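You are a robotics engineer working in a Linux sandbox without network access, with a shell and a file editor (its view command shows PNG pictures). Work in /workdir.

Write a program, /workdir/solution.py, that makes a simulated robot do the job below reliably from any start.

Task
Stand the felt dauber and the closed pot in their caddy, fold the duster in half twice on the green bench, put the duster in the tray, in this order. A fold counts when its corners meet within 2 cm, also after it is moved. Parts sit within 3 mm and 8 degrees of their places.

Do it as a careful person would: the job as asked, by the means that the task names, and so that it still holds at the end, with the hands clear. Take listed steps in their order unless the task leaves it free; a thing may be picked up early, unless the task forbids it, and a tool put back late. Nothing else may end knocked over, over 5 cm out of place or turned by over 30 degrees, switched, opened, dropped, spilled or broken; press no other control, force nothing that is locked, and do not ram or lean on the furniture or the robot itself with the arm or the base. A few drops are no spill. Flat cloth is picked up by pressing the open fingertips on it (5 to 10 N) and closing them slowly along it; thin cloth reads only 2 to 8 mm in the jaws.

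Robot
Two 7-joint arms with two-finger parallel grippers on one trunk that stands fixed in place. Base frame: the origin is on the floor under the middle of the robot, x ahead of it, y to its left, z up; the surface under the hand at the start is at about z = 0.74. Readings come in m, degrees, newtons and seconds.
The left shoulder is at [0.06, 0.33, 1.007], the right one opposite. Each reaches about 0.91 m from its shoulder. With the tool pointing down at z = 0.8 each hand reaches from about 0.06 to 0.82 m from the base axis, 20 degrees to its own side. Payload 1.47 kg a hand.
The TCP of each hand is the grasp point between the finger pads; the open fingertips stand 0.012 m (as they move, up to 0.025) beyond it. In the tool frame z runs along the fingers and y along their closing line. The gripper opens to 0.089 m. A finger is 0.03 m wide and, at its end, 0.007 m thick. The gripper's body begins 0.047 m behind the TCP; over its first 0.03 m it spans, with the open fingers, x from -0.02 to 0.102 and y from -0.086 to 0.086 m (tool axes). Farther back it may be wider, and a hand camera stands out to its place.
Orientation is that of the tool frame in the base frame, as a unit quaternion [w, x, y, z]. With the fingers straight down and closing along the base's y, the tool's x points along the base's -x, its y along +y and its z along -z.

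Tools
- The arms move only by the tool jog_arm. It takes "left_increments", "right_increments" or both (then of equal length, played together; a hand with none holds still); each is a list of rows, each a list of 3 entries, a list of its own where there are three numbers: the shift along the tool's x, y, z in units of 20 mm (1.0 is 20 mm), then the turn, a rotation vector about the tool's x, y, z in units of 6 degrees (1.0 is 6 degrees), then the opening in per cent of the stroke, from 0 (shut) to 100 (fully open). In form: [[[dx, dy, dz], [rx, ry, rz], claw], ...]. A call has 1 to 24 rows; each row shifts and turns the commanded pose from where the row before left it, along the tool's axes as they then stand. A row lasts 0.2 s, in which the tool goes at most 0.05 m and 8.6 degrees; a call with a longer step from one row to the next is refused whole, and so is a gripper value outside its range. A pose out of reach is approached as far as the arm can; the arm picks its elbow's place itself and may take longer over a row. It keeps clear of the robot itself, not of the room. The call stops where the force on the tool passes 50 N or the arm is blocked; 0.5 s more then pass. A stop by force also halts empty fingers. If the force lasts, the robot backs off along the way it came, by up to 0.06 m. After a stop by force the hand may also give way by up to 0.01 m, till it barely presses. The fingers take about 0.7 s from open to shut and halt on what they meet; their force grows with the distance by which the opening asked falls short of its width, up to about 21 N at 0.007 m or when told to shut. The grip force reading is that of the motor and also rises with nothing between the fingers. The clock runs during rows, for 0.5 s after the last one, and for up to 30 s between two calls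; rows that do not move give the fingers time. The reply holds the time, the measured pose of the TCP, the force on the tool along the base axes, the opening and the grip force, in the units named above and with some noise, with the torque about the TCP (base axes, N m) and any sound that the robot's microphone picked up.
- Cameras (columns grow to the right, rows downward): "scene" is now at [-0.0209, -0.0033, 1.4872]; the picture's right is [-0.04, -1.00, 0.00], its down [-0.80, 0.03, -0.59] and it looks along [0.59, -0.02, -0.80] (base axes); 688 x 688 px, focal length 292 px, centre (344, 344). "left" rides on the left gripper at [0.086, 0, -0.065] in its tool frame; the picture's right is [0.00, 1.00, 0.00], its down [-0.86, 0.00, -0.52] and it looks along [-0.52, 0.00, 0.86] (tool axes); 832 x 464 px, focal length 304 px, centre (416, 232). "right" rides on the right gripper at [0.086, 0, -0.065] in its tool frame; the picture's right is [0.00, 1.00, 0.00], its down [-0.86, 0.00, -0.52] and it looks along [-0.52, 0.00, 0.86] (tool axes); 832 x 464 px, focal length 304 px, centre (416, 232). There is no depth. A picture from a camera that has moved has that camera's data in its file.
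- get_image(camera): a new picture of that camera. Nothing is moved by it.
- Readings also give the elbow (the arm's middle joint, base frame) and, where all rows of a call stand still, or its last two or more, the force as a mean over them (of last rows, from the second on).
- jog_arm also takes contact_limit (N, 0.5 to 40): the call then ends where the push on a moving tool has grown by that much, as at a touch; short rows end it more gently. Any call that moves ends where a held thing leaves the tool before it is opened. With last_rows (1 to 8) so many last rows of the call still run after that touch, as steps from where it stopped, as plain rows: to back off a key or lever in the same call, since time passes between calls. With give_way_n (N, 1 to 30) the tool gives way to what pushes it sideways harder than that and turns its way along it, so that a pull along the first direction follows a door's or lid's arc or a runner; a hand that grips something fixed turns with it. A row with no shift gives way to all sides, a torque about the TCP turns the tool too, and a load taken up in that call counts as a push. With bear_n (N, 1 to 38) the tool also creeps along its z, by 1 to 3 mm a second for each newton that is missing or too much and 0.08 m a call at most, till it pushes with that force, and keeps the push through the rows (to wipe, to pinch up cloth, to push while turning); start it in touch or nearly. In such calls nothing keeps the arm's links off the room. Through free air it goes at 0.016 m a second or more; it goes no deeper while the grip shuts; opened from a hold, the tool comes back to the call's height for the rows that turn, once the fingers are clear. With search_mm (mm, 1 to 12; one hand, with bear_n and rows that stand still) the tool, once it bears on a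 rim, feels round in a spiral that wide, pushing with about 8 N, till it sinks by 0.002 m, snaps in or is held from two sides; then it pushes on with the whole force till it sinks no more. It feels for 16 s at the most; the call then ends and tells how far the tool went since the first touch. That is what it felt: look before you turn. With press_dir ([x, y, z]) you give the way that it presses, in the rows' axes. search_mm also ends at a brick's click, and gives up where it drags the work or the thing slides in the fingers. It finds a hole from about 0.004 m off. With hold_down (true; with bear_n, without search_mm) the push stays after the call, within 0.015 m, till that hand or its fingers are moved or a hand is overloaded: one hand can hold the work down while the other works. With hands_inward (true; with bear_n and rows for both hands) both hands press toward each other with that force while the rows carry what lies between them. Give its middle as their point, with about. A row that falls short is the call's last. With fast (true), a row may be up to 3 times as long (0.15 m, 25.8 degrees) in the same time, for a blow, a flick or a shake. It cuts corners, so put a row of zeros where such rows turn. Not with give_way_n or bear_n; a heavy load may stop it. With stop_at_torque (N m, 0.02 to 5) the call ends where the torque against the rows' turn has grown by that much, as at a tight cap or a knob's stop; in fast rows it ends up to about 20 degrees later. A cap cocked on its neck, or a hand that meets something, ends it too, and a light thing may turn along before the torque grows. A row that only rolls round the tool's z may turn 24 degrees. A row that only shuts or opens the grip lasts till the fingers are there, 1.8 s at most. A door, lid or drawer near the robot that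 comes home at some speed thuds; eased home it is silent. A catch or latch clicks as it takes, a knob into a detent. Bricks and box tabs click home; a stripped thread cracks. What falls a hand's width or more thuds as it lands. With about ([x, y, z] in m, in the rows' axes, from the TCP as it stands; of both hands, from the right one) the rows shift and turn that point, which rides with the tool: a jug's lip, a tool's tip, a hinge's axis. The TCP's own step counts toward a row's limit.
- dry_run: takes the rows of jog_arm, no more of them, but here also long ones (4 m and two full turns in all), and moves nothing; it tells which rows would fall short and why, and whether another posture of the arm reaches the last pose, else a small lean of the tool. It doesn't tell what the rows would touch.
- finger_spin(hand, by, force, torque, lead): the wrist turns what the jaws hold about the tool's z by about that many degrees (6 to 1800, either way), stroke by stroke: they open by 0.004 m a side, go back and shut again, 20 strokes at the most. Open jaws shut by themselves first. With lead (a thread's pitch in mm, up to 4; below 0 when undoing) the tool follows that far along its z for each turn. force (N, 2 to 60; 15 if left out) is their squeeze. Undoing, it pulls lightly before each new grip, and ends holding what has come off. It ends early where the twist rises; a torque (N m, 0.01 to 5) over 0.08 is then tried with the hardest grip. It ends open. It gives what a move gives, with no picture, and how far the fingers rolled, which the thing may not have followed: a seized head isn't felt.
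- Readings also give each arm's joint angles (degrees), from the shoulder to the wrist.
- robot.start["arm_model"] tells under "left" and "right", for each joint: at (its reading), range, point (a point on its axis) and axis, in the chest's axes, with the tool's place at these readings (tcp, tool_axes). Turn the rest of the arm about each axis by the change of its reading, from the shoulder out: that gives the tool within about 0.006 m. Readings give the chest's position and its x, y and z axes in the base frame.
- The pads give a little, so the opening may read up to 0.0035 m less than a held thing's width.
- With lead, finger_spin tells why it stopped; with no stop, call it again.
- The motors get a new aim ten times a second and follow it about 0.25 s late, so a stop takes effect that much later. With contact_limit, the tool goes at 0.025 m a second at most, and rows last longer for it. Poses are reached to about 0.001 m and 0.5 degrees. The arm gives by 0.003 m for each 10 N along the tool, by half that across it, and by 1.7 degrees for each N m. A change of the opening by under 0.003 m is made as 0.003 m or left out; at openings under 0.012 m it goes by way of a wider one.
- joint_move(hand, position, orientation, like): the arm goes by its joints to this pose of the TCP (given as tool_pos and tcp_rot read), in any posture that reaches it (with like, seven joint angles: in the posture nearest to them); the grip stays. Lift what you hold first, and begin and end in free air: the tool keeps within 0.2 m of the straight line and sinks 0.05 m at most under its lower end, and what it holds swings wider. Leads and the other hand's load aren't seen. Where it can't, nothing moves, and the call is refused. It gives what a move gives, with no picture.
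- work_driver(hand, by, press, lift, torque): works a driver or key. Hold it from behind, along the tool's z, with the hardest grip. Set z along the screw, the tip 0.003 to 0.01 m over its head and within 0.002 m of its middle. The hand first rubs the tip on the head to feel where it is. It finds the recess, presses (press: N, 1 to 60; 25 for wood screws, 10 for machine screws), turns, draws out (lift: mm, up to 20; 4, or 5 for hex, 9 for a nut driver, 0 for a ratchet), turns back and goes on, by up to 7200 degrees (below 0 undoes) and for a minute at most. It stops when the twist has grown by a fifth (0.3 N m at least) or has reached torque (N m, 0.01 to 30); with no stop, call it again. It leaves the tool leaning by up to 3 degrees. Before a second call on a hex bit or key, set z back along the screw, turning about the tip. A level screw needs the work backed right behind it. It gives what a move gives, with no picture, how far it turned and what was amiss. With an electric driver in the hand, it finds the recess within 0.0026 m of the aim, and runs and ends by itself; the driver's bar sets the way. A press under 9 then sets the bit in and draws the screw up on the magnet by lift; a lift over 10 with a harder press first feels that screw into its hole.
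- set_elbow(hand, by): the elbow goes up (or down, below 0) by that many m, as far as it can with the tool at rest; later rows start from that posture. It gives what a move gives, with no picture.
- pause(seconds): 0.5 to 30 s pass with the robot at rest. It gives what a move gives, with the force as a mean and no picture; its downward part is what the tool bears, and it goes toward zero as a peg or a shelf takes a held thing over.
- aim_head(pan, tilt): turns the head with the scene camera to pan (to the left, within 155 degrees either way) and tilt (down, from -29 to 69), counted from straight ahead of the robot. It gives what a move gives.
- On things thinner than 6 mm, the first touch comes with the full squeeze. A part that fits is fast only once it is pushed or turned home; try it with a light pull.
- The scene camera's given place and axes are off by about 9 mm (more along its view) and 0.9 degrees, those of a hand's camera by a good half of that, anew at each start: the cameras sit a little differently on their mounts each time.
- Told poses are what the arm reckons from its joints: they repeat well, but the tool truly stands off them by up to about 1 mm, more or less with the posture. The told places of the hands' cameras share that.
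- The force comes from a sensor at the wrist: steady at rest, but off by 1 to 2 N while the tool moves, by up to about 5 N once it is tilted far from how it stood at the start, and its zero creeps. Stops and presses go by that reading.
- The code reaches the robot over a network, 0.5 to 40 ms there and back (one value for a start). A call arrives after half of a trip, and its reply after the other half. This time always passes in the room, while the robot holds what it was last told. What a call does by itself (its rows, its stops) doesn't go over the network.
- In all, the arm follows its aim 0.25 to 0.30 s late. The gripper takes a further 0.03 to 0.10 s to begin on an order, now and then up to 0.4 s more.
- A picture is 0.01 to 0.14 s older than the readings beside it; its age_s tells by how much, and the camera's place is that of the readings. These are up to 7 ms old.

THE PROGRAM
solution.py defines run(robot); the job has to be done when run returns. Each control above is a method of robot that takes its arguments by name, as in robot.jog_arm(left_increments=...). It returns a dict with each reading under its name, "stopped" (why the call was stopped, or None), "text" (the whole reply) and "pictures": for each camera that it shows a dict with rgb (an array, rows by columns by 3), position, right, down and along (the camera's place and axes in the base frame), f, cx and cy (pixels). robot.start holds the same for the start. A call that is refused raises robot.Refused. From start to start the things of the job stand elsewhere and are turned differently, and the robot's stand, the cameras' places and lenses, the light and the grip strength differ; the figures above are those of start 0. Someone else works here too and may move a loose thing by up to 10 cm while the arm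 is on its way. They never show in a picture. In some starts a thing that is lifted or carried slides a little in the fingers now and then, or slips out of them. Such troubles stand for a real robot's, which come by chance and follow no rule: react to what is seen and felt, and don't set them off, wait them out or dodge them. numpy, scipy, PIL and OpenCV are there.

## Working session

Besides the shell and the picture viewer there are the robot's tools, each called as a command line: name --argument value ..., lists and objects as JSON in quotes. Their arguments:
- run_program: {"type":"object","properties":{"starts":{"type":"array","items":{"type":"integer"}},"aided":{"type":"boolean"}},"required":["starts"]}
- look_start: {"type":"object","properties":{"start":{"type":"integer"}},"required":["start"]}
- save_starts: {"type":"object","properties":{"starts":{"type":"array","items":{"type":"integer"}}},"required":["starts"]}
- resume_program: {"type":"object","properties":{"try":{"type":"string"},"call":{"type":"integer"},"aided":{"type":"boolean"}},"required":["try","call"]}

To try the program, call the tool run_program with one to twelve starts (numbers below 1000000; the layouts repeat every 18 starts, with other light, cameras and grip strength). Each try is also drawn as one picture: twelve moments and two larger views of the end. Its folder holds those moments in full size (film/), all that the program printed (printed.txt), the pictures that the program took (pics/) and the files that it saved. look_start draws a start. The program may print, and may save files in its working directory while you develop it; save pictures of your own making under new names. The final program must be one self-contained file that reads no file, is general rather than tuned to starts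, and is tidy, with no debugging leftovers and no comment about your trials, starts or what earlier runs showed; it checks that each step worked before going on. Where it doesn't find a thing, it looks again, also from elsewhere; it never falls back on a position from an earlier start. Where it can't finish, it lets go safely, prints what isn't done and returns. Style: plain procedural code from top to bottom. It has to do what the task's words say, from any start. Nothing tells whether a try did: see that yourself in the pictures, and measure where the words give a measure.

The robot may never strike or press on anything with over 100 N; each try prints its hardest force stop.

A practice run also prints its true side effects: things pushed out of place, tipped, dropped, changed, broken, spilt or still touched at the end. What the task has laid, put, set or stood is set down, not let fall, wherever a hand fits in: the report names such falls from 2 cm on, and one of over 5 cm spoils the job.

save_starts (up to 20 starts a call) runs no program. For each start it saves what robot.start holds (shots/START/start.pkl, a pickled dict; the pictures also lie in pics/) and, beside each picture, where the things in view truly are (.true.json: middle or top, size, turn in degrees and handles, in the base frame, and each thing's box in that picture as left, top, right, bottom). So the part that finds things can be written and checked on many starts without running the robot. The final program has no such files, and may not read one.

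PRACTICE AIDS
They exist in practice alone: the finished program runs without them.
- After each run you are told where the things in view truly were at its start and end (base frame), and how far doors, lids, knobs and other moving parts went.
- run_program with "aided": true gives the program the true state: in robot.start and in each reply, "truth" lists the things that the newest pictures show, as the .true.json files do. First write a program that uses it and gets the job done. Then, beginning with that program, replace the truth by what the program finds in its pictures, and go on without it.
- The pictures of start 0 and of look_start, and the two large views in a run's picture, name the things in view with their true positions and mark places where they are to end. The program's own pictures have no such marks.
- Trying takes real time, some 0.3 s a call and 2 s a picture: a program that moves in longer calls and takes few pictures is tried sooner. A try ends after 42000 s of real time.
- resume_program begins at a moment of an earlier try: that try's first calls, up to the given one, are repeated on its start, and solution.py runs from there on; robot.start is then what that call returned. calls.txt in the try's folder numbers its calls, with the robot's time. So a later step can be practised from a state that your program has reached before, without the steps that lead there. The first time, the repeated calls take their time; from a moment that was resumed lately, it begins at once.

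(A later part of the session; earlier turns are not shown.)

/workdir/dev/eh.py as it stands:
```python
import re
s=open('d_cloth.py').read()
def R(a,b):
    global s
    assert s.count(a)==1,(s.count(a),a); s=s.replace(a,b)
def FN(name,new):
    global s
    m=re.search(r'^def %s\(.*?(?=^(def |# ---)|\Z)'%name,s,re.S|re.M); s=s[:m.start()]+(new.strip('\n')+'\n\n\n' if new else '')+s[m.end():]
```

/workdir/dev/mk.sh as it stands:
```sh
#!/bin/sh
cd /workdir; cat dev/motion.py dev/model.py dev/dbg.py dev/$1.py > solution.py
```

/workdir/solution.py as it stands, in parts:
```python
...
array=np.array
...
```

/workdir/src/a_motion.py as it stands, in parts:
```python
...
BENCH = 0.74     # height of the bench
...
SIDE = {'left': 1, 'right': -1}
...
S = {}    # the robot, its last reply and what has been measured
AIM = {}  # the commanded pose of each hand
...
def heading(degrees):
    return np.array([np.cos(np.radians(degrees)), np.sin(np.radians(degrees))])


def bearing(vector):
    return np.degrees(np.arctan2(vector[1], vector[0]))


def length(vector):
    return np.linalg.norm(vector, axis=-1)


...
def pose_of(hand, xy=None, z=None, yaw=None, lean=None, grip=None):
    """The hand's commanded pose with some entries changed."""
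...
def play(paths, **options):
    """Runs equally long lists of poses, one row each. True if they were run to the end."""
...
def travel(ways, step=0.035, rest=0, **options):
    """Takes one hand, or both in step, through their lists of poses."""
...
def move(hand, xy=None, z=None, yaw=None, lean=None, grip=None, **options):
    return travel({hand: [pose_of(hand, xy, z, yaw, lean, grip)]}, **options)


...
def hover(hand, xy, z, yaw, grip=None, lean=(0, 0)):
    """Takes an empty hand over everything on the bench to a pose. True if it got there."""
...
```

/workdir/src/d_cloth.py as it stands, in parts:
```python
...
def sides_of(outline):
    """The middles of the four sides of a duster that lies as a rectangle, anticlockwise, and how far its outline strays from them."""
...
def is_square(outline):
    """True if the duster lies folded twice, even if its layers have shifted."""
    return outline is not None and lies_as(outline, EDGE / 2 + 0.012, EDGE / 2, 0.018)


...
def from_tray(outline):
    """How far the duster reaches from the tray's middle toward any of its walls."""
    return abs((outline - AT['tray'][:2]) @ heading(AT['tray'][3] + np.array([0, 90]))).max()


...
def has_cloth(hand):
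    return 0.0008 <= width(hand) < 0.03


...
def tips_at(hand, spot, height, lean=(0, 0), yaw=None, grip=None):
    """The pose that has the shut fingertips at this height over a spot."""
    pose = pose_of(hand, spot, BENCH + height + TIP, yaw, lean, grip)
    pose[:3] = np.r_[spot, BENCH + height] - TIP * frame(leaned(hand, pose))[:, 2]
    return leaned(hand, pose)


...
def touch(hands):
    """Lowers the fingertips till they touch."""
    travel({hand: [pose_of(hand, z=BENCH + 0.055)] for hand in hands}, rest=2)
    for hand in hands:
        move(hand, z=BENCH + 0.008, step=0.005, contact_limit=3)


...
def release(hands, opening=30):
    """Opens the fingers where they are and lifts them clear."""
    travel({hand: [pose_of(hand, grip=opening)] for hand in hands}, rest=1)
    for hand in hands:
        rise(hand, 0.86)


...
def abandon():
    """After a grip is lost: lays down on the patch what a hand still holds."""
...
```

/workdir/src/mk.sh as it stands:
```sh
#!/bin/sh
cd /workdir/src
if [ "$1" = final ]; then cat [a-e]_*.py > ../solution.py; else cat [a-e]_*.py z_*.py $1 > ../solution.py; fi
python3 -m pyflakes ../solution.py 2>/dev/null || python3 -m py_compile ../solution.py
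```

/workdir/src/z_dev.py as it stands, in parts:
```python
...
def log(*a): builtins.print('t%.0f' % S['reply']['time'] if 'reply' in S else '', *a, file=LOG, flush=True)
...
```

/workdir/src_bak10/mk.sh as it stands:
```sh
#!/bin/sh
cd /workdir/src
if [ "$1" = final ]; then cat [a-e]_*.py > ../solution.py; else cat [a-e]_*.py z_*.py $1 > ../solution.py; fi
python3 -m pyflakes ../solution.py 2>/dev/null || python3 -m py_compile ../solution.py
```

View /workdir/dev/v.jpg

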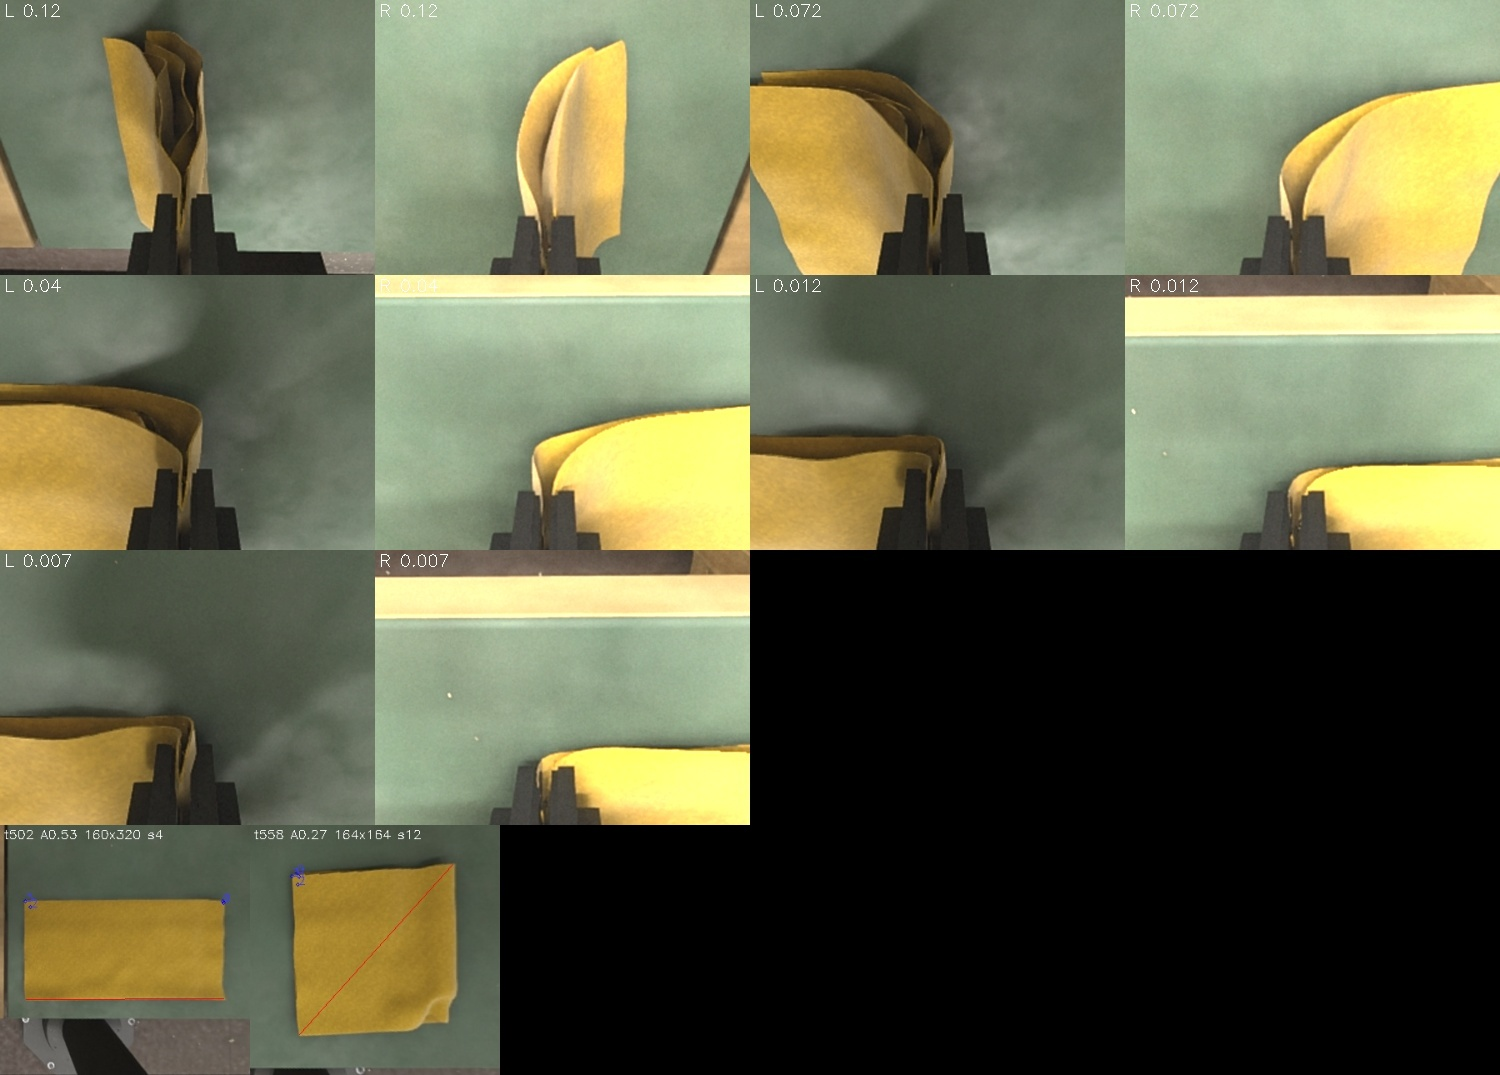

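```bash
cd /workdir/src; cat ../dev/eh.py - > e.py <<'E'
FN('ease','')
FN('pinch','''
def pinch(hands, force=8):
    """Presses the open fingertips on the cloth and closes them along it, again where they stay empty. True if each hand has it."""
    start = {hand: pose_of(hand, z=BENCH + 0.055) for hand in hands}
    for _ in range(2):
        travel({hand: [pose_of(hand, z=BENCH + 0.055), start[hand]] for hand in hands})
        touch(hands)
        play({hand: [pose_of(hand, grip=AIM[hand][6] * part) for part in np.r_[1, 1, 1, np.linspace(1, 0, 8), 0, 0]] for hand in hands}, bear_n=force)
        hands = [hand for hand in hands if not has_cloth(hand)]
        if not hands:
            return True
        force = 10
    return False
''')
FN('back_to_back','''
def back_to_back(steps, turn, span, step=0.02):
    """Moves hands that are close together, and lean apart, through steps of (middle, height, opening). True if they got through."""
    return travel({hand: [tips_at(hand, middle + side * span / 2 * heading(turn), height, -side * 8 * heading(turn), turn + 90 + 90 * side, grip)
                          for middle, height, grip in steps] for hand, side in SIDE.items()}, step)
''')
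FN('fold_strip','''
def fold_strip(outline):
    """Lifts the strip along its short middle line, so that the halves hang together, and lays it down as a square.

    The low stretch at the end of the way draws the slack out of the bottom layer.
    """
    middles = sides_of(outline)[0]
    near, far = sorted(middles[np.argmin(length(middles[:2] - middles[2:]))::2], key=lambda middle: middle[0])
    turn, span = bearing(far - near), length(far - near) - 0.046
    way = S['crease'] = heading(turn - 90)
    middle, end = (near + far) / 2 - 0.003 * heading(turn), np.array([max(near[0], 0.35) + 0.07, S['patch'][1] - 0.1])
    if not (hover('left', far - 0.1 * way, 0.87, turn + 180, 68) and hover('right', near + 0.15 * way, 0.87, turn, 68)
            and back_to_back([(middle, 0.06, 68)], turn, span, 0.035) and pinch(SIDE)):
        return release(SIDE)
    up = [(middle, height, 0) for height in (0.008, 0.04, 0.165)] + [(end - 0.245 * way, 0.16, 0)] * 3
    slope = [(end + s * way, height, 0) for s, height in ((-0.24, 0.142), (-0.19, 0.112), (-0.085, 0.028), (-0.05, 0.012), (0, 0.008))]
    if not (back_to_back(up, turn, span) and back_to_back(slope, turn, span, 0.014) and all(map(has_cloth, SIDE))):
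        return abandon()
    away = [(end + s * way, height, grip) for s, height, grip in ((0, 0.008, 16), (0, 0.008, 20), (0, 0.014, 22), (0.028, 0.02, 22), (0.028, 0.1, 35))]
    for _ in range(2):
        if back_to_back(away, turn, span):
            break
    move('right', AIM['right'][:2] + 0.2 * way, 0.98)
''')
open('d_cloth.py','w').write(s)
E
python3 e.py; rm e.py; cat > ../dev/b3.py <<'E'
class Over(Exception): pass
_lf = lay_flat
def lay_flat(o):
    if S.get('folded'): raise Over
    return _lf(o)
_fs = fold_strip
def fold_strip(o):
    S['folded'] = 1
    return _fs(o)
_sd = see_duster
def see_duster(*a):
    if S['reply']['time'] > 800 and not S.get('folded'): raise Over
    return _sd(*a)
_cm = corners_meet
def corners_meet(o):
    return _cm(o) or (is_square(o) and from_tray(o) > 0.15 and not log('FORCED'))
_dj = do_job
def do_job():
    try: return _dj()
    except Over: return 'time'
E
sh mk.sh ../dev/b3.py; grep -h patch ../runs/147*/log.txt | head -0
```

```text
(no output)
```

run_program --starts '[184,185,186,187,188,189,190,193,194,196,198,199]' --aided true

```text
start 184: the program ran to its end; ended at 809 s after 428 calls; force stops 0; side effects: none; picture: runs/149_start184/film.png
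truly, at the start (base frame, m): caddy middle [0.517, -0.281, 0.748], turned -90.0 degrees; turned pot middle [0.507, -0.072, 0.759], turned 168.0 degrees; turned lid middle [0.422, -0.22, 0.756], turned -19.0 degrees; felt dauber middle [0.38, -0.343, 0.767], turned 67.0 degrees; duster middle [0.518, 0.072, 0.76], its own corners [[0.546, 0.123, 0.741], [0.608, 0.043, 0.754], [0.413, 0.011, 0.741], [0.496, 0.153, 0.742]], 26% lying open; green bench top [0.69, -0.37, 0.74], turned 180.0 degrees; tray top [0.699, -0.223, 0.745], turned -75.0 degrees; maple pillar middle [0.462, -0.423, 0.822], turned -90.0 degrees; maple pillar middle [0.462, -0.471, 0.822], turned -90.0 degrees; red candle middle [0.408, -0.423, 0.78], turned -90.0 degrees; maple pillar middle [0.462, -0.519, 0.822], turned -90.0 degrees; red candle middle [0.408, -0.471, 0.78], turned -90.0 degrees; maple pillar middle [0.462, -0.567, 0.822], turned -90.0 degrees; red candle middle [0.408, -0.519, 0.78], turned -90.0 degrees; pillar rack middle [0.435, -0.495, 0.752], turned -90.0 degrees; red candle middle [0.408, -0.567, 0.78], turned -90.0 degrees
truly, at the end (base frame, m): caddy middle [0.519, -0.282, 0.748], turned -90.0 degrees; turned pot middle [0.519, -0.254, 0.763], turned 168.0 degrees; turned lid middle [0.519, -0.254, 0.79], turned -22.0 degrees; felt dauber middle [0.519, -0.324, 0.771], turned 67.0 degrees; duster middle [0.433, 0.056, 0.747], its own corners [[0.523, 0.121, 0.741], [0.431, 0.13, 0.769], [0.459, 0.109, 0.74], [0.521, 0.105, 0.741]], 28% lying open; green bench top [0.69, -0.37, 0.74], turned 180.0 degrees; tray top [0.699, -0.223, 0.745], turned -75.0 degrees; maple pillar middle [0.462, -0.567, 0.822], turned -90.0 degrees; maple pillar middle [0.462, -0.519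, 0.822], turned -90.0 degrees; maple pillar middle [0.462, -0.471, 0.822], turned -90.0 degrees; maple pillar middle [0.462, -0.423, 0.822], turned -90.0 degrees; red candle middle [0.408, -0.567, 0.78], turned -90.0 degrees; red candle middle [0.408, -0.519, 0.78], turned -90.0 degrees; turned tree middle [0.408, -0.646, 0.783], turned -90.0 degrees; red candle middle [0.408, -0.471, 0.78], turned -90.0 degrees; turned tree middle [0.408, -0.693, 0.783], turned -90.0 degrees
truly, parts that move: postal carton right bottom flap turns from 90 (shut) to 0 (open) degrees: -0 at the start, -0 to -0 on the way, -0 at the end; postal carton back bottom flap turns from 90 (shut) to 0 (open) degrees: 0 at the start, 0 to 0 on the way, 0 at the end; postal carton back wall turns from 90 (shut) to 0 (open) degrees: 178 at the start, 178 to 178 on the way, 178 at the end; postal carton back top flap turns from 90 (shut) to 0 (open) degrees: 0 at the start, 0 to 0 on the way, 0 at the end; postal carton front bottom flap turns from 90 (shut) to 0 (open) degrees: 0 at the start, 0 to 0 on the way, 0 at the end; postal carton left bottom flap turns from 90 (shut) to 0 (open) degrees: 0 at the start, 0 to 0 on the way, 0 at the end
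Not done: time.

start 185: the program ran to its end; ended at 600 s after 325 calls; force stops 0; side effects: none; picture: runs/149_start185/film.png
truly, at the start (base frame, m): caddy middle [0.511, -0.266, 0.748], turned -82.0 degrees; turned pot middle [0.378, -0.12, 0.759], turned 31.0 degrees; turned lid middle [0.373, -0.261, 0.756], turned -38.0 degrees; felt dauber middle [0.516, -0.116, 0.767], turned -38.0 degrees; duster middle [0.598, 0.041, 0.76], its own corners [[0.625, 0.08, 0.742], [0.69, 0.018, 0.755], [0.502, -0.021, 0.741], [0.567, 0.115, 0.742]], 26% lying open; green bench top [0.69, -0.37, 0.74], turned 180.0 degrees; tray top [0.707, -0.244, 0.745], turned -70.0 degrees; maple pillar middle [0.462, -0.423, 0.822], turned -90.0 degrees; maple pillar middle [0.462, -0.471, 0.822], turned -90.0 degrees; maple pillar middle [0.462, -0.519, 0.822], turned -90.0 degrees; maple pillar middle [0.462, -0.567, 0.822], turned -90.0 degrees; red candle middle [0.408, -0.423, 0.78], turned -90.0 degrees; red candle middle [0.408, -0.471, 0.78], turned -90.0 degrees; red candle middle [0.408, -0.519, 0.78], turned -90.0 degrees; pillar rack middle [0.435, -0.495, 0.752], turned -90.0 degrees; vane wheel middle [0.628, -0.48, 0.763], turned -90.0 degrees
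truly, at the end (base frame, m): caddy middle [0.513, -0.266, 0.748], turned -82.0 degrees; turned pot middle [0.509, -0.238, 0.763], turned 34.0 degrees; turned lid middle [0.51, -0.238, 0.79], turned -35.0 degrees; felt dauber middle [0.519, -0.309, 0.771], turned -34.0 degrees; duster middle [0.433, 0.034, 0.746], its own corners [[0.446, 0.139, 0.741], [0.433, 0.13, 0.742], [0.518, 0.099, 0.742], [0.508, 0.1, 0.741]], 27% lying open; green bench top [0.69, -0.37, 0.74], turned 180.0 degrees; tray top [0.707, -0.244, 0.745], turned -70.0 degrees; maple pillar middle [0.462, -0.567, 0.822], turned -90.0 degrees; maple pillar middle [0.462, -0.519, 0.822], turned -90.0 degrees; maple pillar middle [0.462, -0.471, 0.822], turned -90.0 degrees; maple pillar middle [0.462, -0.423, 0.822], turned -90.0 degrees; red candle middle [0.408, -0.567, 0.78], turned -90.0 degrees; red candle middle [0.408, -0.519, 0.78], turned -90.0 degrees; turned tree middle [0.408, -0.646, 0.783], turned -90.0 degrees; red candle middle [0.408, -0.471, 0.78], turned -90.0 degrees; turned tree middle [0.408, -0.693, 0.783], turned -90.0 degrees
truly, parts that move: postal carton back bottom flap turns from 90 (shut) to 0 (open) degrees: 0 at the start, 0 to 0 on the way, 0 at the end; postal carton back wall turns from 90 (shut) to 0 (open) degrees: 178 at the start, 178 to 178 on the way, 178 at the end; postal carton back top flap turns from 90 (shut) to 0 (open) degrees: 0 at the start, 0 to 0 on the way, 0 at the end; postal carton front bottom flap turns from 90 (shut) to 0 (open) degrees: 0 at the start, 0 to 0 on the way, 0 at the end; postal carton left bottom flap turns from 90 (shut) to 0 (open) degrees: 0 at the start, 0 to 0 on the way, 0 at the end
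Not done: time.

start 186: the program ran to its end; ended at 713 s after 375 calls; force stops 0; side effects: none; picture: runs/149_start186/film.png
truly, at the start (base frame, m): caddy middle [0.502, -0.127, 0.748], turned -113.0 degrees; turned pot middle [0.394, -0.167, 0.759], turned 98.0 degrees; turned lid middle [0.402, -0.294, 0.756], turned -164.0 degrees; felt dauber middle [0.409, -0.109, 0.767], turned 7.0 degrees; duster middle [0.532, 0.132, 0.764], its own corners [[0.552, 0.165, 0.74], [0.623, 0.13, 0.757], [0.443, 0.057, 0.742], [0.479, 0.193, 0.741]], 25% lying open; green bench top [0.69, -0.32, 0.74], turned 180.0 degrees; tray top [0.704, -0.176, 0.745], turned -94.0 degrees; maple pillar middle [0.462, -0.373, 0.822], turned -90.0 degrees; maple pillar middle [0.462, -0.421, 0.822], turned -90.0 degrees; red candle middle [0.408, -0.373, 0.78], turned -90.0 degrees; maple pillar middle [0.462, -0.469, 0.822], turned -90.0 degrees; red candle middle [0.408, -0.421, 0.78], turned -90.0 degrees; red candle middle [0.408, -0.469, 0.78], turned -90.0 degrees; maple pillar middle [0.462, -0.517, 0.822], turned -90.0 degrees; pillar rack middle [0.435, -0.445, 0.752], turned -90.0 degrees; red candle middle [0.408, -0.517, 0.78], turned -90.0 degrees
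truly, at the end (base frame, m): caddy middle [0.501, -0.127, 0.748], turned -113.0 degrees; turned pot middle [0.512, -0.101, 0.763], turned 99.0 degrees; turned lid middle [0.512, -0.101, 0.79], turned -165.0 degrees; felt dauber middle [0.485, -0.166, 0.771], turned 7.0 degrees; duster middle [0.685, -0.199, 0.756], its own corners [[0.729, -0.108, 0.746], [0.722, -0.106, 0.746], [0.783, -0.163, 0.746], [0.749, -0.13, 0.757]], 26% lying open; green bench top [0.69, -0.32, 0.74], turned 180.0 degrees; tray top [0.704, -0.176, 0.745], turned -94.0 degrees; maple pillar middle [0.462, -0.517, 0.822], turned -90.0 degrees; maple pillar middle [0.462, -0.469, 0.822], turned -90.0 degrees; maple pillar middle [0.462, -0.421, 0.822], turned -90.0 degrees; turned tree middle [0.408, -0.596, 0.783], turned -90.0 degrees; red candle middle [0.408, -0.517, 0.78], turned -90.0 degrees; turned tree middle [0.408, -0.643, 0.783], turned -90.0 degrees; red candle middle [0.408, -0.469, 0.78], turned -90.0 degrees; fan shaft middle [0.408, -0.784, 0.825], turned -90.0 degrees; maple pillar middle [0.462, -0.373, 0.822], turned -90.0 degrees
truly, parts that move: postal carton back bottom flap turns from 90 (shut) to 0 (open) degrees: 0 at the start, 0 to 0 on the way, 0 at the end; postal carton back wall turns from 90 (shut) to 0 (open) degrees: 178 at the start, 178 to 178 on the way, 178 at the end; postal carton back top flap turns from 90 (shut) to 0 (open) degrees: 0 at the start, 0 to 0 on the way, 0 at the end; postal carton front bottom flap turns from 90 (shut) to 0 (open) degrees: 0 at the start, 0 to 0 on the way, 0 at the end; postal carton left bottom flap turns from 90 (shut) to 0 (open) degrees: 0 at the start, 0 to 0 on the way, 0 at the end; postal carton left wall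 turns from 90 (shut) to 0 (open) degrees: 2 at the start, 2 to 2 on the way, 2 at the end
Not done: time.

start 187: the program ran to its end; ended at 135 s after 100 calls; force stops 0; side effects: none; picture: runs/149_start187/film.png
truly, at the start (base frame, m): caddy middle [0.339, -0.058, 0.748], turned 94.0 degrees; turned pot middle [0.253, -0.005, 0.759], turned 162.0 degrees; turned lid middle [0.343, -0.228, 0.756], turned 124.0 degrees; felt dauber middle [0.246, -0.236, 0.767], turned 8.0 degrees; duster middle [0.428, 0.191, 0.76], its own corners [[0.462, 0.236, 0.741], [0.516, 0.152, 0.756], [0.332, 0.146, 0.741], [0.406, 0.27, 0.742]], 26% lying open; green bench top [0.54, -0.27, 0.74], turned 180.0 degrees; tray top [0.563, -0.161, 0.745], turned -93.0 degrees; maple pillar middle [0.312, -0.323, 0.822], turned -90.0 degrees; maple pillar middle [0.312, -0.371, 0.822], turned -90.0 degrees; maple pillar middle [0.312, -0.419, 0.822], turned -90.0 degrees; red candle middle [0.258, -0.323, 0.78], turned -90.0 degrees; tray middle [0.563, -0.161, 0.755], turned -93.0 degrees; vane wheel middle [0.478, -0.38, 0.763], turned -90.0 degrees; red candle middle [0.258, -0.371, 0.78], turned -90.0 degrees; maple pillar middle [0.312, -0.467, 0.822], turned -90.0 degrees; pillar rack middle [0.285, -0.395, 0.752], turned -90.0 degrees
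truly, at the end (base frame, m): caddy middle [0.339, -0.058, 0.748], turned 94.0 degrees; turned pot middle [0.253, -0.005, 0.759], turned 162.0 degrees; turned lid middle [0.343, -0.228, 0.756], turned 124.0 degrees; felt dauber middle [0.332, -0.033, 0.763], turned -8.0 degrees; duster middle [0.428, 0.191, 0.76], its own corners [[0.462, 0.236, 0.741], [0.516, 0.152, 0.756], [0.332, 0.146, 0.741], [0.406, 0.27, 0.742]], 26% lying open; green bench top [0.54, -0.27, 0.74], turned 180.0 degrees; tray top [0.563, -0.161, 0.745], turned -93.0 degrees; maple pillar middle [0.312, -0.467, 0.822], turned -90.0 degrees; red tape gun middle [0.404, 0.5, 0.769], turned 0.0 degrees; maple pillar middle [0.312, -0.419, 0.822], turned -90.0 degrees; pyramid base middle [0.445, -0.59, 0.755], turned -90.0 degrees; fan shaft middle [0.258, -0.734, 0.825], turned -90.0 degrees; turned tree middle [0.258, -0.546, 0.783], turned -90.0 degrees; turned tree middle [0.258, -0.593, 0.783], turned -90.0 degrees; maple pillar middle [0.312, -0.371, 0.822], turned -90.0 degrees; turned tree middle [0.258, -0.64, 0.783], turned -90.0 degrees
truly, parts that move: postal carton right wall turns from 90 (shut) to 0 (open) degrees: 2 at the start, 2 to 2 on the way, 2 at the end; postal carton back wall turns from 90 (shut) to 0 (open) degrees: 178 at the start, 178 to 178 on the way, 178 at the end; postal carton back top flap turns from 90 (shut) to 0 (open) degrees: 0 at the start, 0 to 0 on the way, 0 at the end; postal carton right bottom flap turns from 90 (shut) to 0 (open) degrees: -0 at the start, -0 to -0 on the way, -0 at the end; postal carton back bottom flap turns from 90 (shut) to 0 (open) degrees: 0 at the start, 0 to 0 on the way, 0 at the end; postal carton left wall turns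 from 90 (shut) to 0 (open) degrees: 2 at the start, 2 to 2 on the way, 2 at the end
Not done: the dauber is not in its place, and the steps after that are left.

start 188: the program ran to its end; ended at 534 s after 296 calls; force stops 0; side effects: none; picture: runs/149_start188/film.png
truly, at the start (base frame, m): caddy middle [0.555, -0.335, 0.748], turned -90.0 degrees; turned pot middle [0.569, -0.099, 0.759], turned 23.0 degrees; turned lid middle [0.452, -0.361, 0.756], turned -164.0 degrees; felt dauber middle [0.513, -0.217, 0.767], turned -41.0 degrees; duster middle [0.57, 0.064, 0.757], its own corners [[0.614, 0.089, 0.741], [0.664, 0.023, 0.756], [0.46, 0.037, 0.741], [0.566, 0.152, 0.741]], 29% lying open; green bench top [0.74, -0.42, 0.74], turned 180.0 degrees; tray top [0.739, -0.306, 0.745], turned -83.0 degrees; maple pillar middle [0.512, -0.473, 0.822], turned -90.0 degrees; maple pillar middle [0.512, -0.521, 0.822], turned -90.0 degrees; maple pillar middle [0.512, -0.569, 0.822], turned -90.0 degrees; red candle middle [0.458, -0.473, 0.78], turned -90.0 degrees; red candle middle [0.458, -0.521, 0.78], turned -90.0 degrees; maple pillar middle [0.512, -0.617, 0.822], turned -90.0 degrees; red candle middle [0.458, -0.569, 0.78], turned -90.0 degrees; pillar rack middle [0.485, -0.545, 0.752], turned -90.0 degrees; red candle middle [0.458, -0.617, 0.78], turned -90.0 degrees
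truly, at the end (base frame, m): caddy middle [0.556, -0.334, 0.748], turned -90.0 degrees; turned pot middle [0.557, -0.306, 0.763], turned 23.0 degrees; turned lid middle [0.557, -0.306, 0.79], turned -164.0 degrees; felt dauber middle [0.556, -0.377, 0.771], turned -40.0 degrees; duster middle [0.491, -0.047, 0.744], its own corners [[0.537, 0.066, 0.741], [0.556, 0.031, 0.758], [0.571, 0.0, 0.742], [0.544, 0.033, 0.741]], 30% lying open; green bench top [0.74, -0.42, 0.74], turned 180.0 degrees; tray top [0.739, -0.306, 0.745], turned -83.0 degrees; maple pillar middle [0.512, -0.569, 0.822], turned -90.0 degrees; maple pillar middle [0.512, -0.521, 0.822], turned -90.0 degrees; maple pillar middle [0.512, -0.617, 0.822], turned -90.0 degrees; maple pillar middle [0.512, -0.473, 0.822], turned -90.0 degrees; red candle middle [0.458, -0.569, 0.78], turned -90.0 degrees; red candle middle [0.458, -0.521, 0.78], turned -90.0 degrees; red candle middle [0.458, -0.617, 0.78], turned -90.0 degrees; red candle middle [0.458, -0.473, 0.78], turned -90.0 degrees; turned tree middle [0.458, -0.696, 0.783], turned -90.0 degrees
truly, parts that move: postal carton back bottom flap turns from 90 (shut) to 0 (open) degrees: 0 at the start, 0 to 0 on the way, 0 at the end; postal carton back wall turns from 90 (shut) to 0 (open) degrees: 178 at the start, 178 to 178 on the way, 178 at the end; postal carton front bottom flap turns from 90 (shut) to 0 (open) degrees: 0 at the start, 0 to 0 on the way, 0 at the end; postal carton left bottom flap turns from 90 (shut) to 0 (open) degrees: 0 at the start, 0 to 0 on the way, 0 at the end; postal carton left wall turns from 90 (shut) to 0 (open) degrees: 2 at the start, 2 to 2 on the way, 2 at the end; postal carton back top flap turns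 from 90 (shut) to 0 (open) degrees: 0 at the start, 0 to 0 on the way, 0 at the end; postal carton left top flap turns from 90 (shut) to 0 (open) degrees: 0 at the start, 0 to 0 on the way, 0 at the end
Not done: time.

start 189: the program ran to its end; ended at 534 s after 285 calls; force stops 0; side effects: none; picture: runs/149_start189/film.png
truly, at the start (base frame, m): caddy middle [0.55, -0.15, 0.748], turned -90.0 degrees; turned pot middle [0.454, -0.072, 0.759], turned 52.0 degrees; turned lid middle [0.629, 0.04, 0.756], turned -150.0 degrees; felt dauber middle [0.463, -0.211, 0.767], turned 125.0 degrees; duster middle [0.57, 0.16, 0.759], its own corners [[0.598, 0.207, 0.743], [0.664, 0.144, 0.766], [0.479, 0.098, 0.741], [0.52, 0.248, 0.743]], 28% lying open; green bench top [0.74, -0.27, 0.74], turned 180.0 degrees; tray top [0.726, -0.149, 0.745], turned -101.0 degrees; maple pillar middle [0.512, -0.323, 0.822], turned -90.0 degrees; red candle middle [0.458, -0.323, 0.78], turned -90.0 degrees; maple pillar middle [0.512, -0.371, 0.822], turned -90.0 degrees; red candle middle [0.458, -0.371, 0.78], turned -90.0 degrees; maple pillar middle [0.512, -0.419, 0.822], turned -90.0 degrees; red candle middle [0.458, -0.419, 0.78], turned -90.0 degrees; pillar rack middle [0.485, -0.395, 0.752], turned -90.0 degrees; maple pillar middle [0.512, -0.467, 0.822], turned -90.0 degrees; red candle middle [0.458, -0.467, 0.78], turned -90.0 degrees
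truly, at the end (base frame, m): caddy middle [0.55, -0.151, 0.748], turned -90.0 degrees; turned pot middle [0.551, -0.122, 0.763], turned 51.0 degrees; turned lid middle [0.551, -0.123, 0.79], turned -149.0 degrees; felt dauber middle [0.551, -0.193, 0.771], turned 125.0 degrees; duster middle [0.474, 0.13, 0.744], its own corners [[0.557, 0.195, 0.744], [0.479, 0.237, 0.741], [0.488, 0.239, 0.741], [0.541, 0.212, 0.741]], 29% lying open; green bench top [0.74, -0.27, 0.74], turned 180.0 degrees; tray top [0.726, -0.149, 0.745], turned -101.0 degrees; fan shaft middle [0.458, -0.734, 0.825], turned -90.0 degrees; maple pillar middle [0.512, -0.467, 0.822], turned -90.0 degrees; turned tree middle [0.458, -0.546, 0.783], turned -90.0 degrees; turned tree middle [0.458, -0.593, 0.783], turned -90.0 degrees; turned tree middle [0.458, -0.64, 0.783], turned -90.0 degrees; maple pillar middle [0.512, -0.419, 0.822], turned -90.0 degrees; red candle middle [0.458, -0.467, 0.78], turned -90.0 degrees; turned tree middle [0.458, -0.687, 0.783], turned -90.0 degrees; red candle middle [0.458, -0.419, 0.78], turned -90.0 degrees
truly, parts that move: postal carton right bottom flap turns from 90 (shut) to 0 (open) degrees: -0 at the start, -0 to -0 on the way, -0 at the end; postal carton back bottom flap turns from 90 (shut) to 0 (open) degrees: 0 at the start, 0 to 0 on the way, 0 at the end; postal carton right wall turns from 90 (shut) to 0 (open) degrees: 2 at the start, 2 to 2 on the way, 2 at the end; postal carton back wall turns from 90 (shut) to 0 (open) degrees: 178 at the start, 178 to 178 on the way, 178 at the end; postal carton back top flap turns from 90 (shut) to 0 (open) degrees: 0 at the start, 0 to 0 on the way, 0 at the end; postal carton front bottom flap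 turns from 90 (shut) to 0 (open) degrees: 0 at the start, 0 to 0 on the way, 0 at the end
Not done: time.

start 190: the program ran to its end; ended at 626 s after 333 calls; force stops 0; side effects: none; picture: runs/149_start190/film.png
truly, at the start (base frame, m): caddy middle [0.469, -0.256, 0.748], turned -92.0 degrees; turned pot middle [0.392, -0.113, 0.759], turned -137.0 degrees; turned lid middle [0.342, -0.277, 0.756], turned -88.0 degrees; felt dauber middle [0.331, -0.351, 0.767], turned -37.0 degrees; duster middle [0.56, 0.101, 0.76], its own corners [[0.599, 0.137, 0.745], [0.66, 0.079, 0.76], [0.456, 0.049, 0.741], [0.549, 0.181, 0.743]], 28% lying open; green bench top [0.64, -0.37, 0.74], turned 180.0 degrees; tray top [0.647, -0.24, 0.745], turned -88.0 degrees; maple pillar middle [0.412, -0.423, 0.822], turned -90.0 degrees; maple pillar middle [0.412, -0.471, 0.822], turned -90.0 degrees; red candle middle [0.358, -0.423, 0.78], turned -90.0 degrees; maple pillar middle [0.412, -0.519, 0.822], turned -90.0 degrees; red candle middle [0.358, -0.471, 0.78], turned -90.0 degrees; pillar rack middle [0.385, -0.495, 0.752], turned -90.0 degrees; maple pillar middle [0.412, -0.567, 0.822], turned -90.0 degrees; red candle middle [0.358, -0.519, 0.78], turned -90.0 degrees; vane wheel middle [0.578, -0.48, 0.763], turned -90.0 degrees
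truly, at the end (base frame, m): caddy middle [0.469, -0.256, 0.748], turned -92.0 degrees; turned pot middle [0.471, -0.228, 0.763], turned -136.0 degrees; turned lid middle [0.47, -0.228, 0.79], turned -85.0 degrees; felt dauber middle [0.468, -0.298, 0.771], turned -37.0 degrees; duster middle [0.406, 0.02, 0.747], its own corners [[0.405, 0.122, 0.741], [0.479, 0.085, 0.752], [0.467, 0.108, 0.741], [0.427, 0.107, 0.741]], 28% lying open; green bench top [0.64, -0.37, 0.74], turned 180.0 degrees; tray top [0.647, -0.24, 0.745], turned -88.0 degrees; maple pillar middle [0.412, -0.567, 0.822], turned -90.0 degrees; maple pillar middle [0.412, -0.519, 0.822], turned -90.0 degrees; maple pillar middle [0.412, -0.471, 0.822], turned -90.0 degrees; maple pillar middle [0.412, -0.423, 0.822], turned -90.0 degrees; red candle middle [0.358, -0.567, 0.78], turned -90.0 degrees; red candle middle [0.358, -0.519, 0.78], turned -90.0 degrees; turned tree middle [0.358, -0.646, 0.783], turned -90.0 degrees; red candle middle [0.358, -0.471, 0.78], turned -90.0 degrees; postal carton back bottom flap middle [0.391, 0.6, 0.751], turned to 0.0 degrees (shut 90.0, open 0.0)
truly, parts that move: postal carton back bottom flap turns from 90 (shut) to 0 (open) degrees: 0 at the start, 0 to 0 on the way, 0 at the end; postal carton back wall turns from 90 (shut) to 0 (open) degrees: 178 at the start, 178 to 178 on the way, 178 at the end; postal carton back top flap turns from 90 (shut) to 0 (open) degrees: 0 at the start, 0 to 0 on the way, 0 at the end; postal carton front bottom flap turns from 90 (shut) to 0 (open) degrees: 0 at the start, 0 to 0 on the way, 0 at the end; postal carton left bottom flap turns from 90 (shut) to 0 (open) degrees: 0 at the start, 0 to 0 on the way,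 0 at the end
Not done: time.

start 193: the program ran to its end; ended at 616 s after 318 calls; force stops 0; side effects: none; picture: runs/149_start193/film.png
truly, at the start (base frame, m): caddy middle [0.362, -0.254, 0.748], turned -96.0 degrees; turned pot middle [0.344, -0.103, 0.759], turned 115.0 degrees; turned lid middle [0.254, -0.158, 0.756], turned -43.0 degrees; felt dauber middle [0.276, -0.243, 0.767], turned -179.0 degrees; duster middle [0.339, 0.118, 0.756], its own corners [[0.386, 0.133, 0.741], [0.436, 0.072, 0.763], [0.235, 0.087, 0.741], [0.288, 0.209, 0.741]], 29% lying open; green bench top [0.54, -0.32, 0.74], turned 180.0 degrees; tray top [0.554, -0.174, 0.745], turned -108.0 degrees; maple pillar middle [0.312, -0.373, 0.822], turned -90.0 degrees; maple pillar middle [0.312, -0.421, 0.822], turned -90.0 degrees; maple pillar middle [0.312, -0.469, 0.822], turned -90.0 degrees; vane wheel middle [0.478, -0.43, 0.763], turned -90.0 degrees; tray middle [0.554, -0.174, 0.755], turned -108.0 degrees; red candle middle [0.258, -0.373, 0.78], turned -90.0 degrees; red candle middle [0.258, -0.421, 0.78], turned -90.0 degrees; maple pillar middle [0.312, -0.517, 0.822], turned -90.0 degrees; pillar rack middle [0.285, -0.445, 0.752], turned -90.0 degrees
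truly, at the end (base frame, m): caddy middle [0.364, -0.253, 0.748], turned -96.0 degrees; turned pot middle [0.367, -0.225, 0.763], turned 115.0 degrees; turned lid middle [0.367, -0.225, 0.79], turned -42.0 degrees; felt dauber middle [0.359, -0.297, 0.771], turned 180.0 degrees; duster middle [0.532, -0.223, 0.756], its own corners [[0.611, -0.171, 0.746], [0.61, -0.159, 0.746], [0.615, -0.184, 0.747], [0.598, -0.226, 0.76]], 20% lying open; green bench top [0.54, -0.32, 0.74], turned 180.0 degrees; tray top [0.554, -0.174, 0.745], turned -108.0 degrees; maple pillar middle [0.312, -0.517, 0.822], turned -90.0 degrees; maple pillar middle [0.312, -0.469, 0.822], turned -90.0 degrees; maple pillar middle [0.312, -0.421, 0.822], turned -90.0 degrees; red tape gun middle [0.404, 0.45, 0.769], turned 0.0 degrees; pyramid base middle [0.445, -0.64, 0.755], turned -90.0 degrees; postal carton right wall middle [0.38, 0.62, 0.744], turned to 2.0 degrees (shut 90.0, open 0.0); postal carton back wall middle [0.38, 0.65, 0.751], turned to 178.0 degrees (shut 90.0, open 0.0); maple pillar middle [0.312, -0.373, 0.822], turned -90.0 degrees; turned tree middle [0.258, -0.596, 0.783], turned -90.0 degrees
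truly, parts that move: postal carton right wall turns from 90 (shut) to 0 (open) degrees: 2 at the start, 2 to 2 on the way, 2 at the end; postal carton back wall turns from 90 (shut) to 0 (open) degrees: 178 at the start, 178 to 178 on the way, 178 at the end; postal carton right top flap turns from 90 (shut) to 0 (open) degrees: -0 at the start, -0 to -0 on the way, -0 at the end; postal carton back top flap turns from 90 (shut) to 0 (open) degrees: 0 at the start, 0 to 0 on the way, 0 at the end; postal carton right bottom flap turns from 90 (shut) to 0 (open) degrees: -0 at the start, -0 to -0 on the way, -0 at the end; postal carton back bottom flap turns from 90 (shut) to 0 (open) degrees: 0 at the start, 0 to 0 on the way, 0 at the end; postal carton left wall turns from 90 (shut) to 0 (open) degrees: 2 at the start, 2 to 2 on the way, 2 at the end; postal carton left top flap turns from 90 (shut) to 0 (open) degrees: 0 at the start, 0 to 0 on the way, 0 at the end
Not done: time.

start 194: the program ran to its end; ended at 850 s after 444 calls; force stops 0; side effects: none; picture: runs/149_start194/film.png
truly, at the start (base frame, m): caddy middle [0.379, -0.198, 0.748], turned -100.0 degrees; turned pot middle [0.334, -0.01, 0.759], turned 93.0 degrees; turned lid middle [0.229, -0.037, 0.756], turned -78.0 degrees; felt dauber middle [0.291, -0.254, 0.767], turned 161.0 degrees; duster middle [0.383, 0.165, 0.756], its own corners [[0.423, 0.178, 0.741], [0.479, 0.126, 0.767], [0.268, 0.14, 0.741], [0.371, 0.252, 0.741]], 28% lying open; green bench top [0.54, -0.27, 0.74], turned 180.0 degrees; tray top [0.576, -0.152, 0.745], turned -98.0 degrees; maple pillar middle [0.312, -0.323, 0.822], turned -90.0 degrees; maple pillar middle [0.312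, -0.371, 0.822], turned -90.0 degrees; maple pillar middle [0.312, -0.419, 0.822], turned -90.0 degrees; red candle middle [0.258, -0.323, 0.78], turned -90.0 degrees; tray middle [0.576, -0.152, 0.755], turned -98.0 degrees; vane wheel middle [0.478, -0.38, 0.763], turned -90.0 degrees; red candle middle [0.258, -0.371, 0.78], turned -90.0 degrees; maple pillar middle [0.312, -0.467, 0.822], turned -90.0 degrees; pillar rack middle [0.285, -0.395, 0.752], turned -90.0 degrees
truly, at the end (base frame, m): caddy middle [0.381, -0.198, 0.748], turned -99.0 degrees; turned pot middle [0.386, -0.17, 0.763], turned 87.0 degrees; turned lid middle [0.386, -0.169, 0.79], turned -79.0 degrees; felt dauber middle [0.374, -0.241, 0.771], turned 160.0 degrees; duster middle [0.572, -0.042, 0.752], its own corners [[0.671, 0.009, 0.746], [0.634, 0.008, 0.75], [0.649, -0.101, 0.752], [0.657, 0.038, 0.746]], 25% lying open; green bench top [0.54, -0.27, 0.74], turned 180.0 degrees; tray top [0.569, 0.002, 0.745], turned -99.0 degrees; maple pillar middle [0.312, -0.467, 0.822], turned -90.0 degrees; red tape gun middle [0.404, 0.5, 0.769], turned 0.0 degrees; maple pillar middle [0.312, -0.419, 0.822], turned -90.0 degrees; pyramid base middle [0.445, -0.59, 0.755], turned -90.0 degrees; fan shaft middle [0.258, -0.734, 0.825], turned -90.0 degrees; turned tree middle [0.258, -0.546, 0.783], turned -90.0 degrees; turned tree middle [0.258, -0.593, 0.783], turned -90.0 degrees; maple pillar middle [0.312, -0.371, 0.822], turned -90.0 degrees; turned tree middle [0.258, -0.64, 0.783], turned -90.0 degrees
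truly, parts that move: postal carton back wall turns from 90 (shut) to 0 (open) degrees: 178 at the start, 178 to 178 on the way, 178 at the end; postal carton back top flap turns from 90 (shut) to 0 (open) degrees: 0 at the start, 0 to 0 on the way, 0 at the end; postal carton right bottom flap turns from 90 (shut) to 0 (open) degrees: -0 at the start, -0 to -0 on the way, -0 at the end; postal carton back bottom flap turns from 90 (shut) to 0 (open) degrees: 0 at the start, 0 to 0 on the way, 0 at the end; postal carton left wall turns from 90 (shut) to 0 (open) degrees: 2 at the start, 2 to 2 on the way, 2 at the end; postal carton left top flap turns from 90 (shut) to 0 (open) degrees: 0 at the start, 0 to 0 on the way, 0 at the end; postal carton front bottom flap turns from 90 (shut) to 0 (open) degrees: 0 at the start, 0 to 0 on the way, 0 at the end
Not done: time.

start 196: the program ran to its end; ended at 603 s after 309 calls; force stops 0; side effects: none; picture: runs/149_start196/film.png
truly, at the start (base frame, m): caddy middle [0.443, -0.146, 0.748], turned -100.0 degrees; turned pot middle [0.346, -0.168, 0.759], turned 165.0 degrees; turned lid middle [0.419, -0.015, 0.756], turned 44.0 degrees; felt dauber middle [0.394, -0.253, 0.767], turned -131.0 degrees; duster middle [0.442, 0.207, 0.754], its own corners [[0.511, 0.195, 0.742], [0.531, 0.154, 0.761], [0.318, 0.185, 0.741], [0.442, 0.3, 0.741]], 30% lying open; green bench top [0.64, -0.27, 0.74], turned 180.0 degrees; tray top [0.642, -0.118, 0.745], turned -76.0 degrees; maple pillar middle [0.412, -0.323, 0.822], turned -90.0 degrees; maple pillar middle [0.412, -0.371, 0.822], turned -90.0 degrees; red candle middle [0.358, -0.323, 0.78], turned -90.0 degrees; maple pillar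 middle [0.412, -0.419, 0.822], turned -90.0 degrees; red candle middle [0.358, -0.371, 0.78], turned -90.0 degrees; maple pillar middle [0.412, -0.467, 0.822], turned -90.0 degrees; red candle middle [0.358, -0.419, 0.78], turned -90.0 degrees; pillar rack middle [0.385, -0.395, 0.752], turned -90.0 degrees; vane wheel middle [0.578, -0.38, 0.763], turned -90.0 degrees
truly, at the end (base frame, m): caddy middle [0.444, -0.146, 0.748], turned -100.0 degrees; turned pot middle [0.449, -0.118, 0.763], turned 166.0 degrees; turned lid middle [0.449, -0.119, 0.79], turned 44.0 degrees; felt dauber middle [0.437, -0.188, 0.771], turned -132.0 degrees; duster middle [0.644, -0.116, 0.748], its own corners [[0.691, -0.028, 0.746], [0.695, -0.023, 0.746], [0.703, -0.032, 0.748], [0.696, -0.028, 0.746]], 26% lying open; green bench top [0.64, -0.27, 0.74], turned 180.0 degrees; tray top [0.642, -0.118, 0.745], turned -76.0 degrees; maple pillar middle [0.412, -0.467, 0.822], turned -90.0 degrees; fan shaft middle [0.358, -0.734, 0.825], turned -90.0 degrees; maple pillar middle [0.412, -0.419, 0.822], turned -90.0 degrees; turned tree middle [0.358, -0.546, 0.783], turned -90.0 degrees; turned tree middle [0.358, -0.593, 0.783], turned -90.0 degrees; turned tree middle [0.358, -0.64, 0.783], turned -90.0 degrees; red candle middle [0.358, -0.467, 0.78], turned -90.0 degrees; maple pillar middle [0.412, -0.371, 0.822], turned -90.0 degrees; turned tree middle [0.358, -0.687, 0.783], turned -90.0 degrees
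truly, parts that move: postal carton back bottom flap turns from 90 (shut) to 0 (open) degrees: 0 at the start, 0 to 0 on the way, 0 at the end; postal carton back wall turns from 90 (shut) to 0 (open) degrees: 178 at the start, 178 to 178 on the way, 178 at the end; postal carton back top flap turns from 90 (shut) to 0 (open) degrees: 0 at the start, 0 to 0 on the way, 0 at the end; postal carton front bottom flap turns from 90 (shut) to 0 (open) degrees: 0 at the start, 0 to 0 on the way, 0 at the end; postal carton left bottom flap turns from 90 (shut) to 0 (open) degrees: 0 at the start, 0 to 0 on the way, 0 at the end
Done.

start 198: the program ran to its end; ended at 381 s after 205 calls; force stops 0; side effects: none; picture: runs/149_start198/film.png
truly, at the start (base frame, m): caddy middle [0.496, -0.263, 0.748], turned -86.0 degrees; turned pot middle [0.501, -0.103, 0.759], turned -87.0 degrees; turned lid middle [0.41, -0.083, 0.756], turned -51.0 degrees; felt dauber middle [0.403, -0.231, 0.767], turned -127.0 degrees; duster middle [0.547, 0.089, 0.759], its own corners [[0.579, 0.126, 0.743], [0.646, 0.093, 0.761], [0.447, 0.03, 0.741], [0.511, 0.157, 0.744]], 25% lying open; green bench top [0.69, -0.37, 0.74], turned 180.0 degrees; tray top [0.69, -0.236, 0.745], turned -115.0 degrees; maple pillar middle [0.462, -0.423, 0.822], turned -90.0 degrees; maple pillar middle [0.462, -0.471, 0.822], turned -90.0 degrees; red candle middle [0.408, -0.423, 0.78], turned -90.0 degrees; maple pillar middle [0.462, -0.519, 0.822], turned -90.0 degrees; red candle middle [0.408, -0.471, 0.78], turned -90.0 degrees; red candle middle [0.408, -0.519, 0.78], turned -90.0 degrees; maple pillar middle [0.462, -0.567, 0.822], turned -90.0 degrees; pillar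 rack middle [0.435, -0.495, 0.752], turned -90.0 degrees; red candle middle [0.408, -0.567, 0.78], turned -90.0 degrees
truly, at the end (base frame, m): caddy middle [0.496, -0.264, 0.748], turned -86.0 degrees; turned pot middle [0.495, -0.235, 0.763], turned -88.0 degrees; turned lid middle [0.495, -0.235, 0.79], turned -52.0 degrees; felt dauber middle [0.499, -0.306, 0.771], turned -126.0 degrees; duster middle [0.43, 0.049, 0.747], its own corners [[0.458, 0.132, 0.741], [0.435, 0.142, 0.741], [0.499, 0.125, 0.741], [0.518, 0.107, 0.741]], 28% lying open; green bench top [0.69, -0.37, 0.74], turned 180.0 degrees; tray top [0.69, -0.236, 0.745], turned -115.0 degrees; maple pillar middle [0.462, -0.567, 0.822], turned -90.0 degrees; maple pillar middle [0.462, -0.519, 0.822], turned -90.0 degrees; maple pillar middle [0.462, -0.471, 0.822], turned -90.0 degrees; maple pillar middle [0.462, -0.423, 0.822], turned -90.0 degrees; red candle middle [0.408, -0.567, 0.78], turned -90.0 degrees; red candle middle [0.408, -0.519, 0.78], turned -90.0 degrees; turned tree middle [0.408, -0.646, 0.783], turned -90.0 degrees; red candle middle [0.408, -0.471, 0.78], turned -90.0 degrees; turned tree middle [0.408, -0.693, 0.783], turned -90.0 degrees
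truly, parts that move: postal carton back bottom flap turns from 90 (shut) to 0 (open) degrees: 0 at the start, 0 to 0 on the way, 0 at the end; postal carton right bottom flap turns from 90 (shut) to 0 (open) degrees: -0 at the start, -0 to -0 on the way, -0 at the end; postal carton back wall turns from 90 (shut) to 0 (open) degrees: 178 at the start, 178 to 178 on the way, 178 at the end; postal carton back top flap turns from 90 (shut) to 0 (open) degrees: 0 at the start, 0 to 0 on the way, 0 at the end; postal carton front bottom flap turns from 90 (shut) to 0 (open) degrees: 0 at the start, 0 to 0 on the way, 0 at the end; postal carton left bottom flap turns from 90 (shut) to 0 (open) degrees: 0 at the start, 0 to 0 on the way, 0 at the end
Not done: time.

start 199: the program ran to its end; ended at 367 s after 202 calls; force stops 0; side effects: none; picture: runs/149_start199/film.png
truly, at the start (base frame, m): caddy middle [0.397, -0.249, 0.748], turned -96.0 degrees; turned pot middle [0.304, -0.087, 0.759], turned -106.0 degrees; turned lid middle [0.295, -0.236, 0.756], turned -151.0 degrees; felt dauber middle [0.398, -0.358, 0.767], turned 32.0 degrees; duster middle [0.403, 0.031, 0.756], its own corners [[0.436, 0.053, 0.741], [0.491, -0.007, 0.764], [0.294, -0.011, 0.741], [0.383, 0.107, 0.741]], 26% lying open; green bench top [0.59, -0.37, 0.74], turned -180.0 degrees; tray top [0.581, -0.246, 0.745], turned -82.0 degrees; maple pillar middle [0.362, -0.423, 0.822], turned -90.0 degrees; maple pillar middle [0.362, -0.471, 0.822], turned -90.0 degrees; maple pillar middle [0.362, -0.519, 0.822], turned -90.0 degrees; maple pillar middle [0.362, -0.567, 0.822], turned -90.0 degrees; vane wheel middle [0.528, -0.48, 0.763], turned -90.0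 degrees; pillar rack middle [0.335, -0.495, 0.752], turned -90.0 degrees; tray middle [0.581, -0.246, 0.755], turned -82.0 degrees; turned tree middle [0.308, -0.646, 0.783], turned -90.0 degrees
truly, at the end (base frame, m): caddy middle [0.396, -0.249, 0.748], turned -95.0 degrees; turned pot middle [0.399, -0.221, 0.763], turned -105.0 degrees; turned lid middle [0.399, -0.221, 0.79], turned -149.0 degrees; felt dauber middle [0.392, -0.292, 0.771], turned 34.0 degrees; duster middle [0.404, 0.035, 0.745], its own corners [[0.42, 0.118, 0.741], [0.411, 0.139, 0.757], [0.483, 0.103, 0.752], [0.488, 0.094, 0.741]], 29% lying open; green bench top [0.59, -0.37, 0.74], turned -180.0 degrees; tray top [0.581, -0.246, 0.745], turned -82.0 degrees; maple pillar middle [0.362, -0.567, 0.822], turned -90.0 degrees; maple pillar middle [0.362, -0.519, 0.822], turned -90.0 degrees; maple pillar middle [0.362, -0.471, 0.822], turned -90.0 degrees; maple pillar middle [0.362, -0.423, 0.822], turned -90.0 degrees; red candle middle [0.308, -0.567, 0.78], turned -90.0 degrees; red candle middle [0.308, -0.519, 0.78], turned -90.0 degrees; postal carton back wall middle [0.43, 0.6, 0.751], turned to 178.0 degrees (shut 90.0, open 0.0); turned tree middle [0.308, -0.646, 0.783], turned -90.0 degrees; red candle middle [0.308, -0.471, 0.78], turned -90.0 degrees
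truly, parts that move: postal carton back wall turns from 90 (shut) to 0 (open) degrees: 178 at the start, 178 to 178 on the way, 178 at the end; postal carton back bottom flap turns from 90 (shut) to 0 (open) degrees: 0 at the start, 0 to 0 on the way, 0 at the end; postal carton back top flap turns from 90 (shut) to 0 (open) degrees: 0 at the start, 0 to 0 on the way, 0 at the end; postal carton left wall turns from 90 (shut) to 0 (open) degrees: 2 at the start, 2 to 2 on the way, 2 at the end; postal carton left top flap turns from 90 (shut) to 0 (open) degrees: 0 at the start, 0 to 0 on the way, 0 at the end
Not done: time.
```

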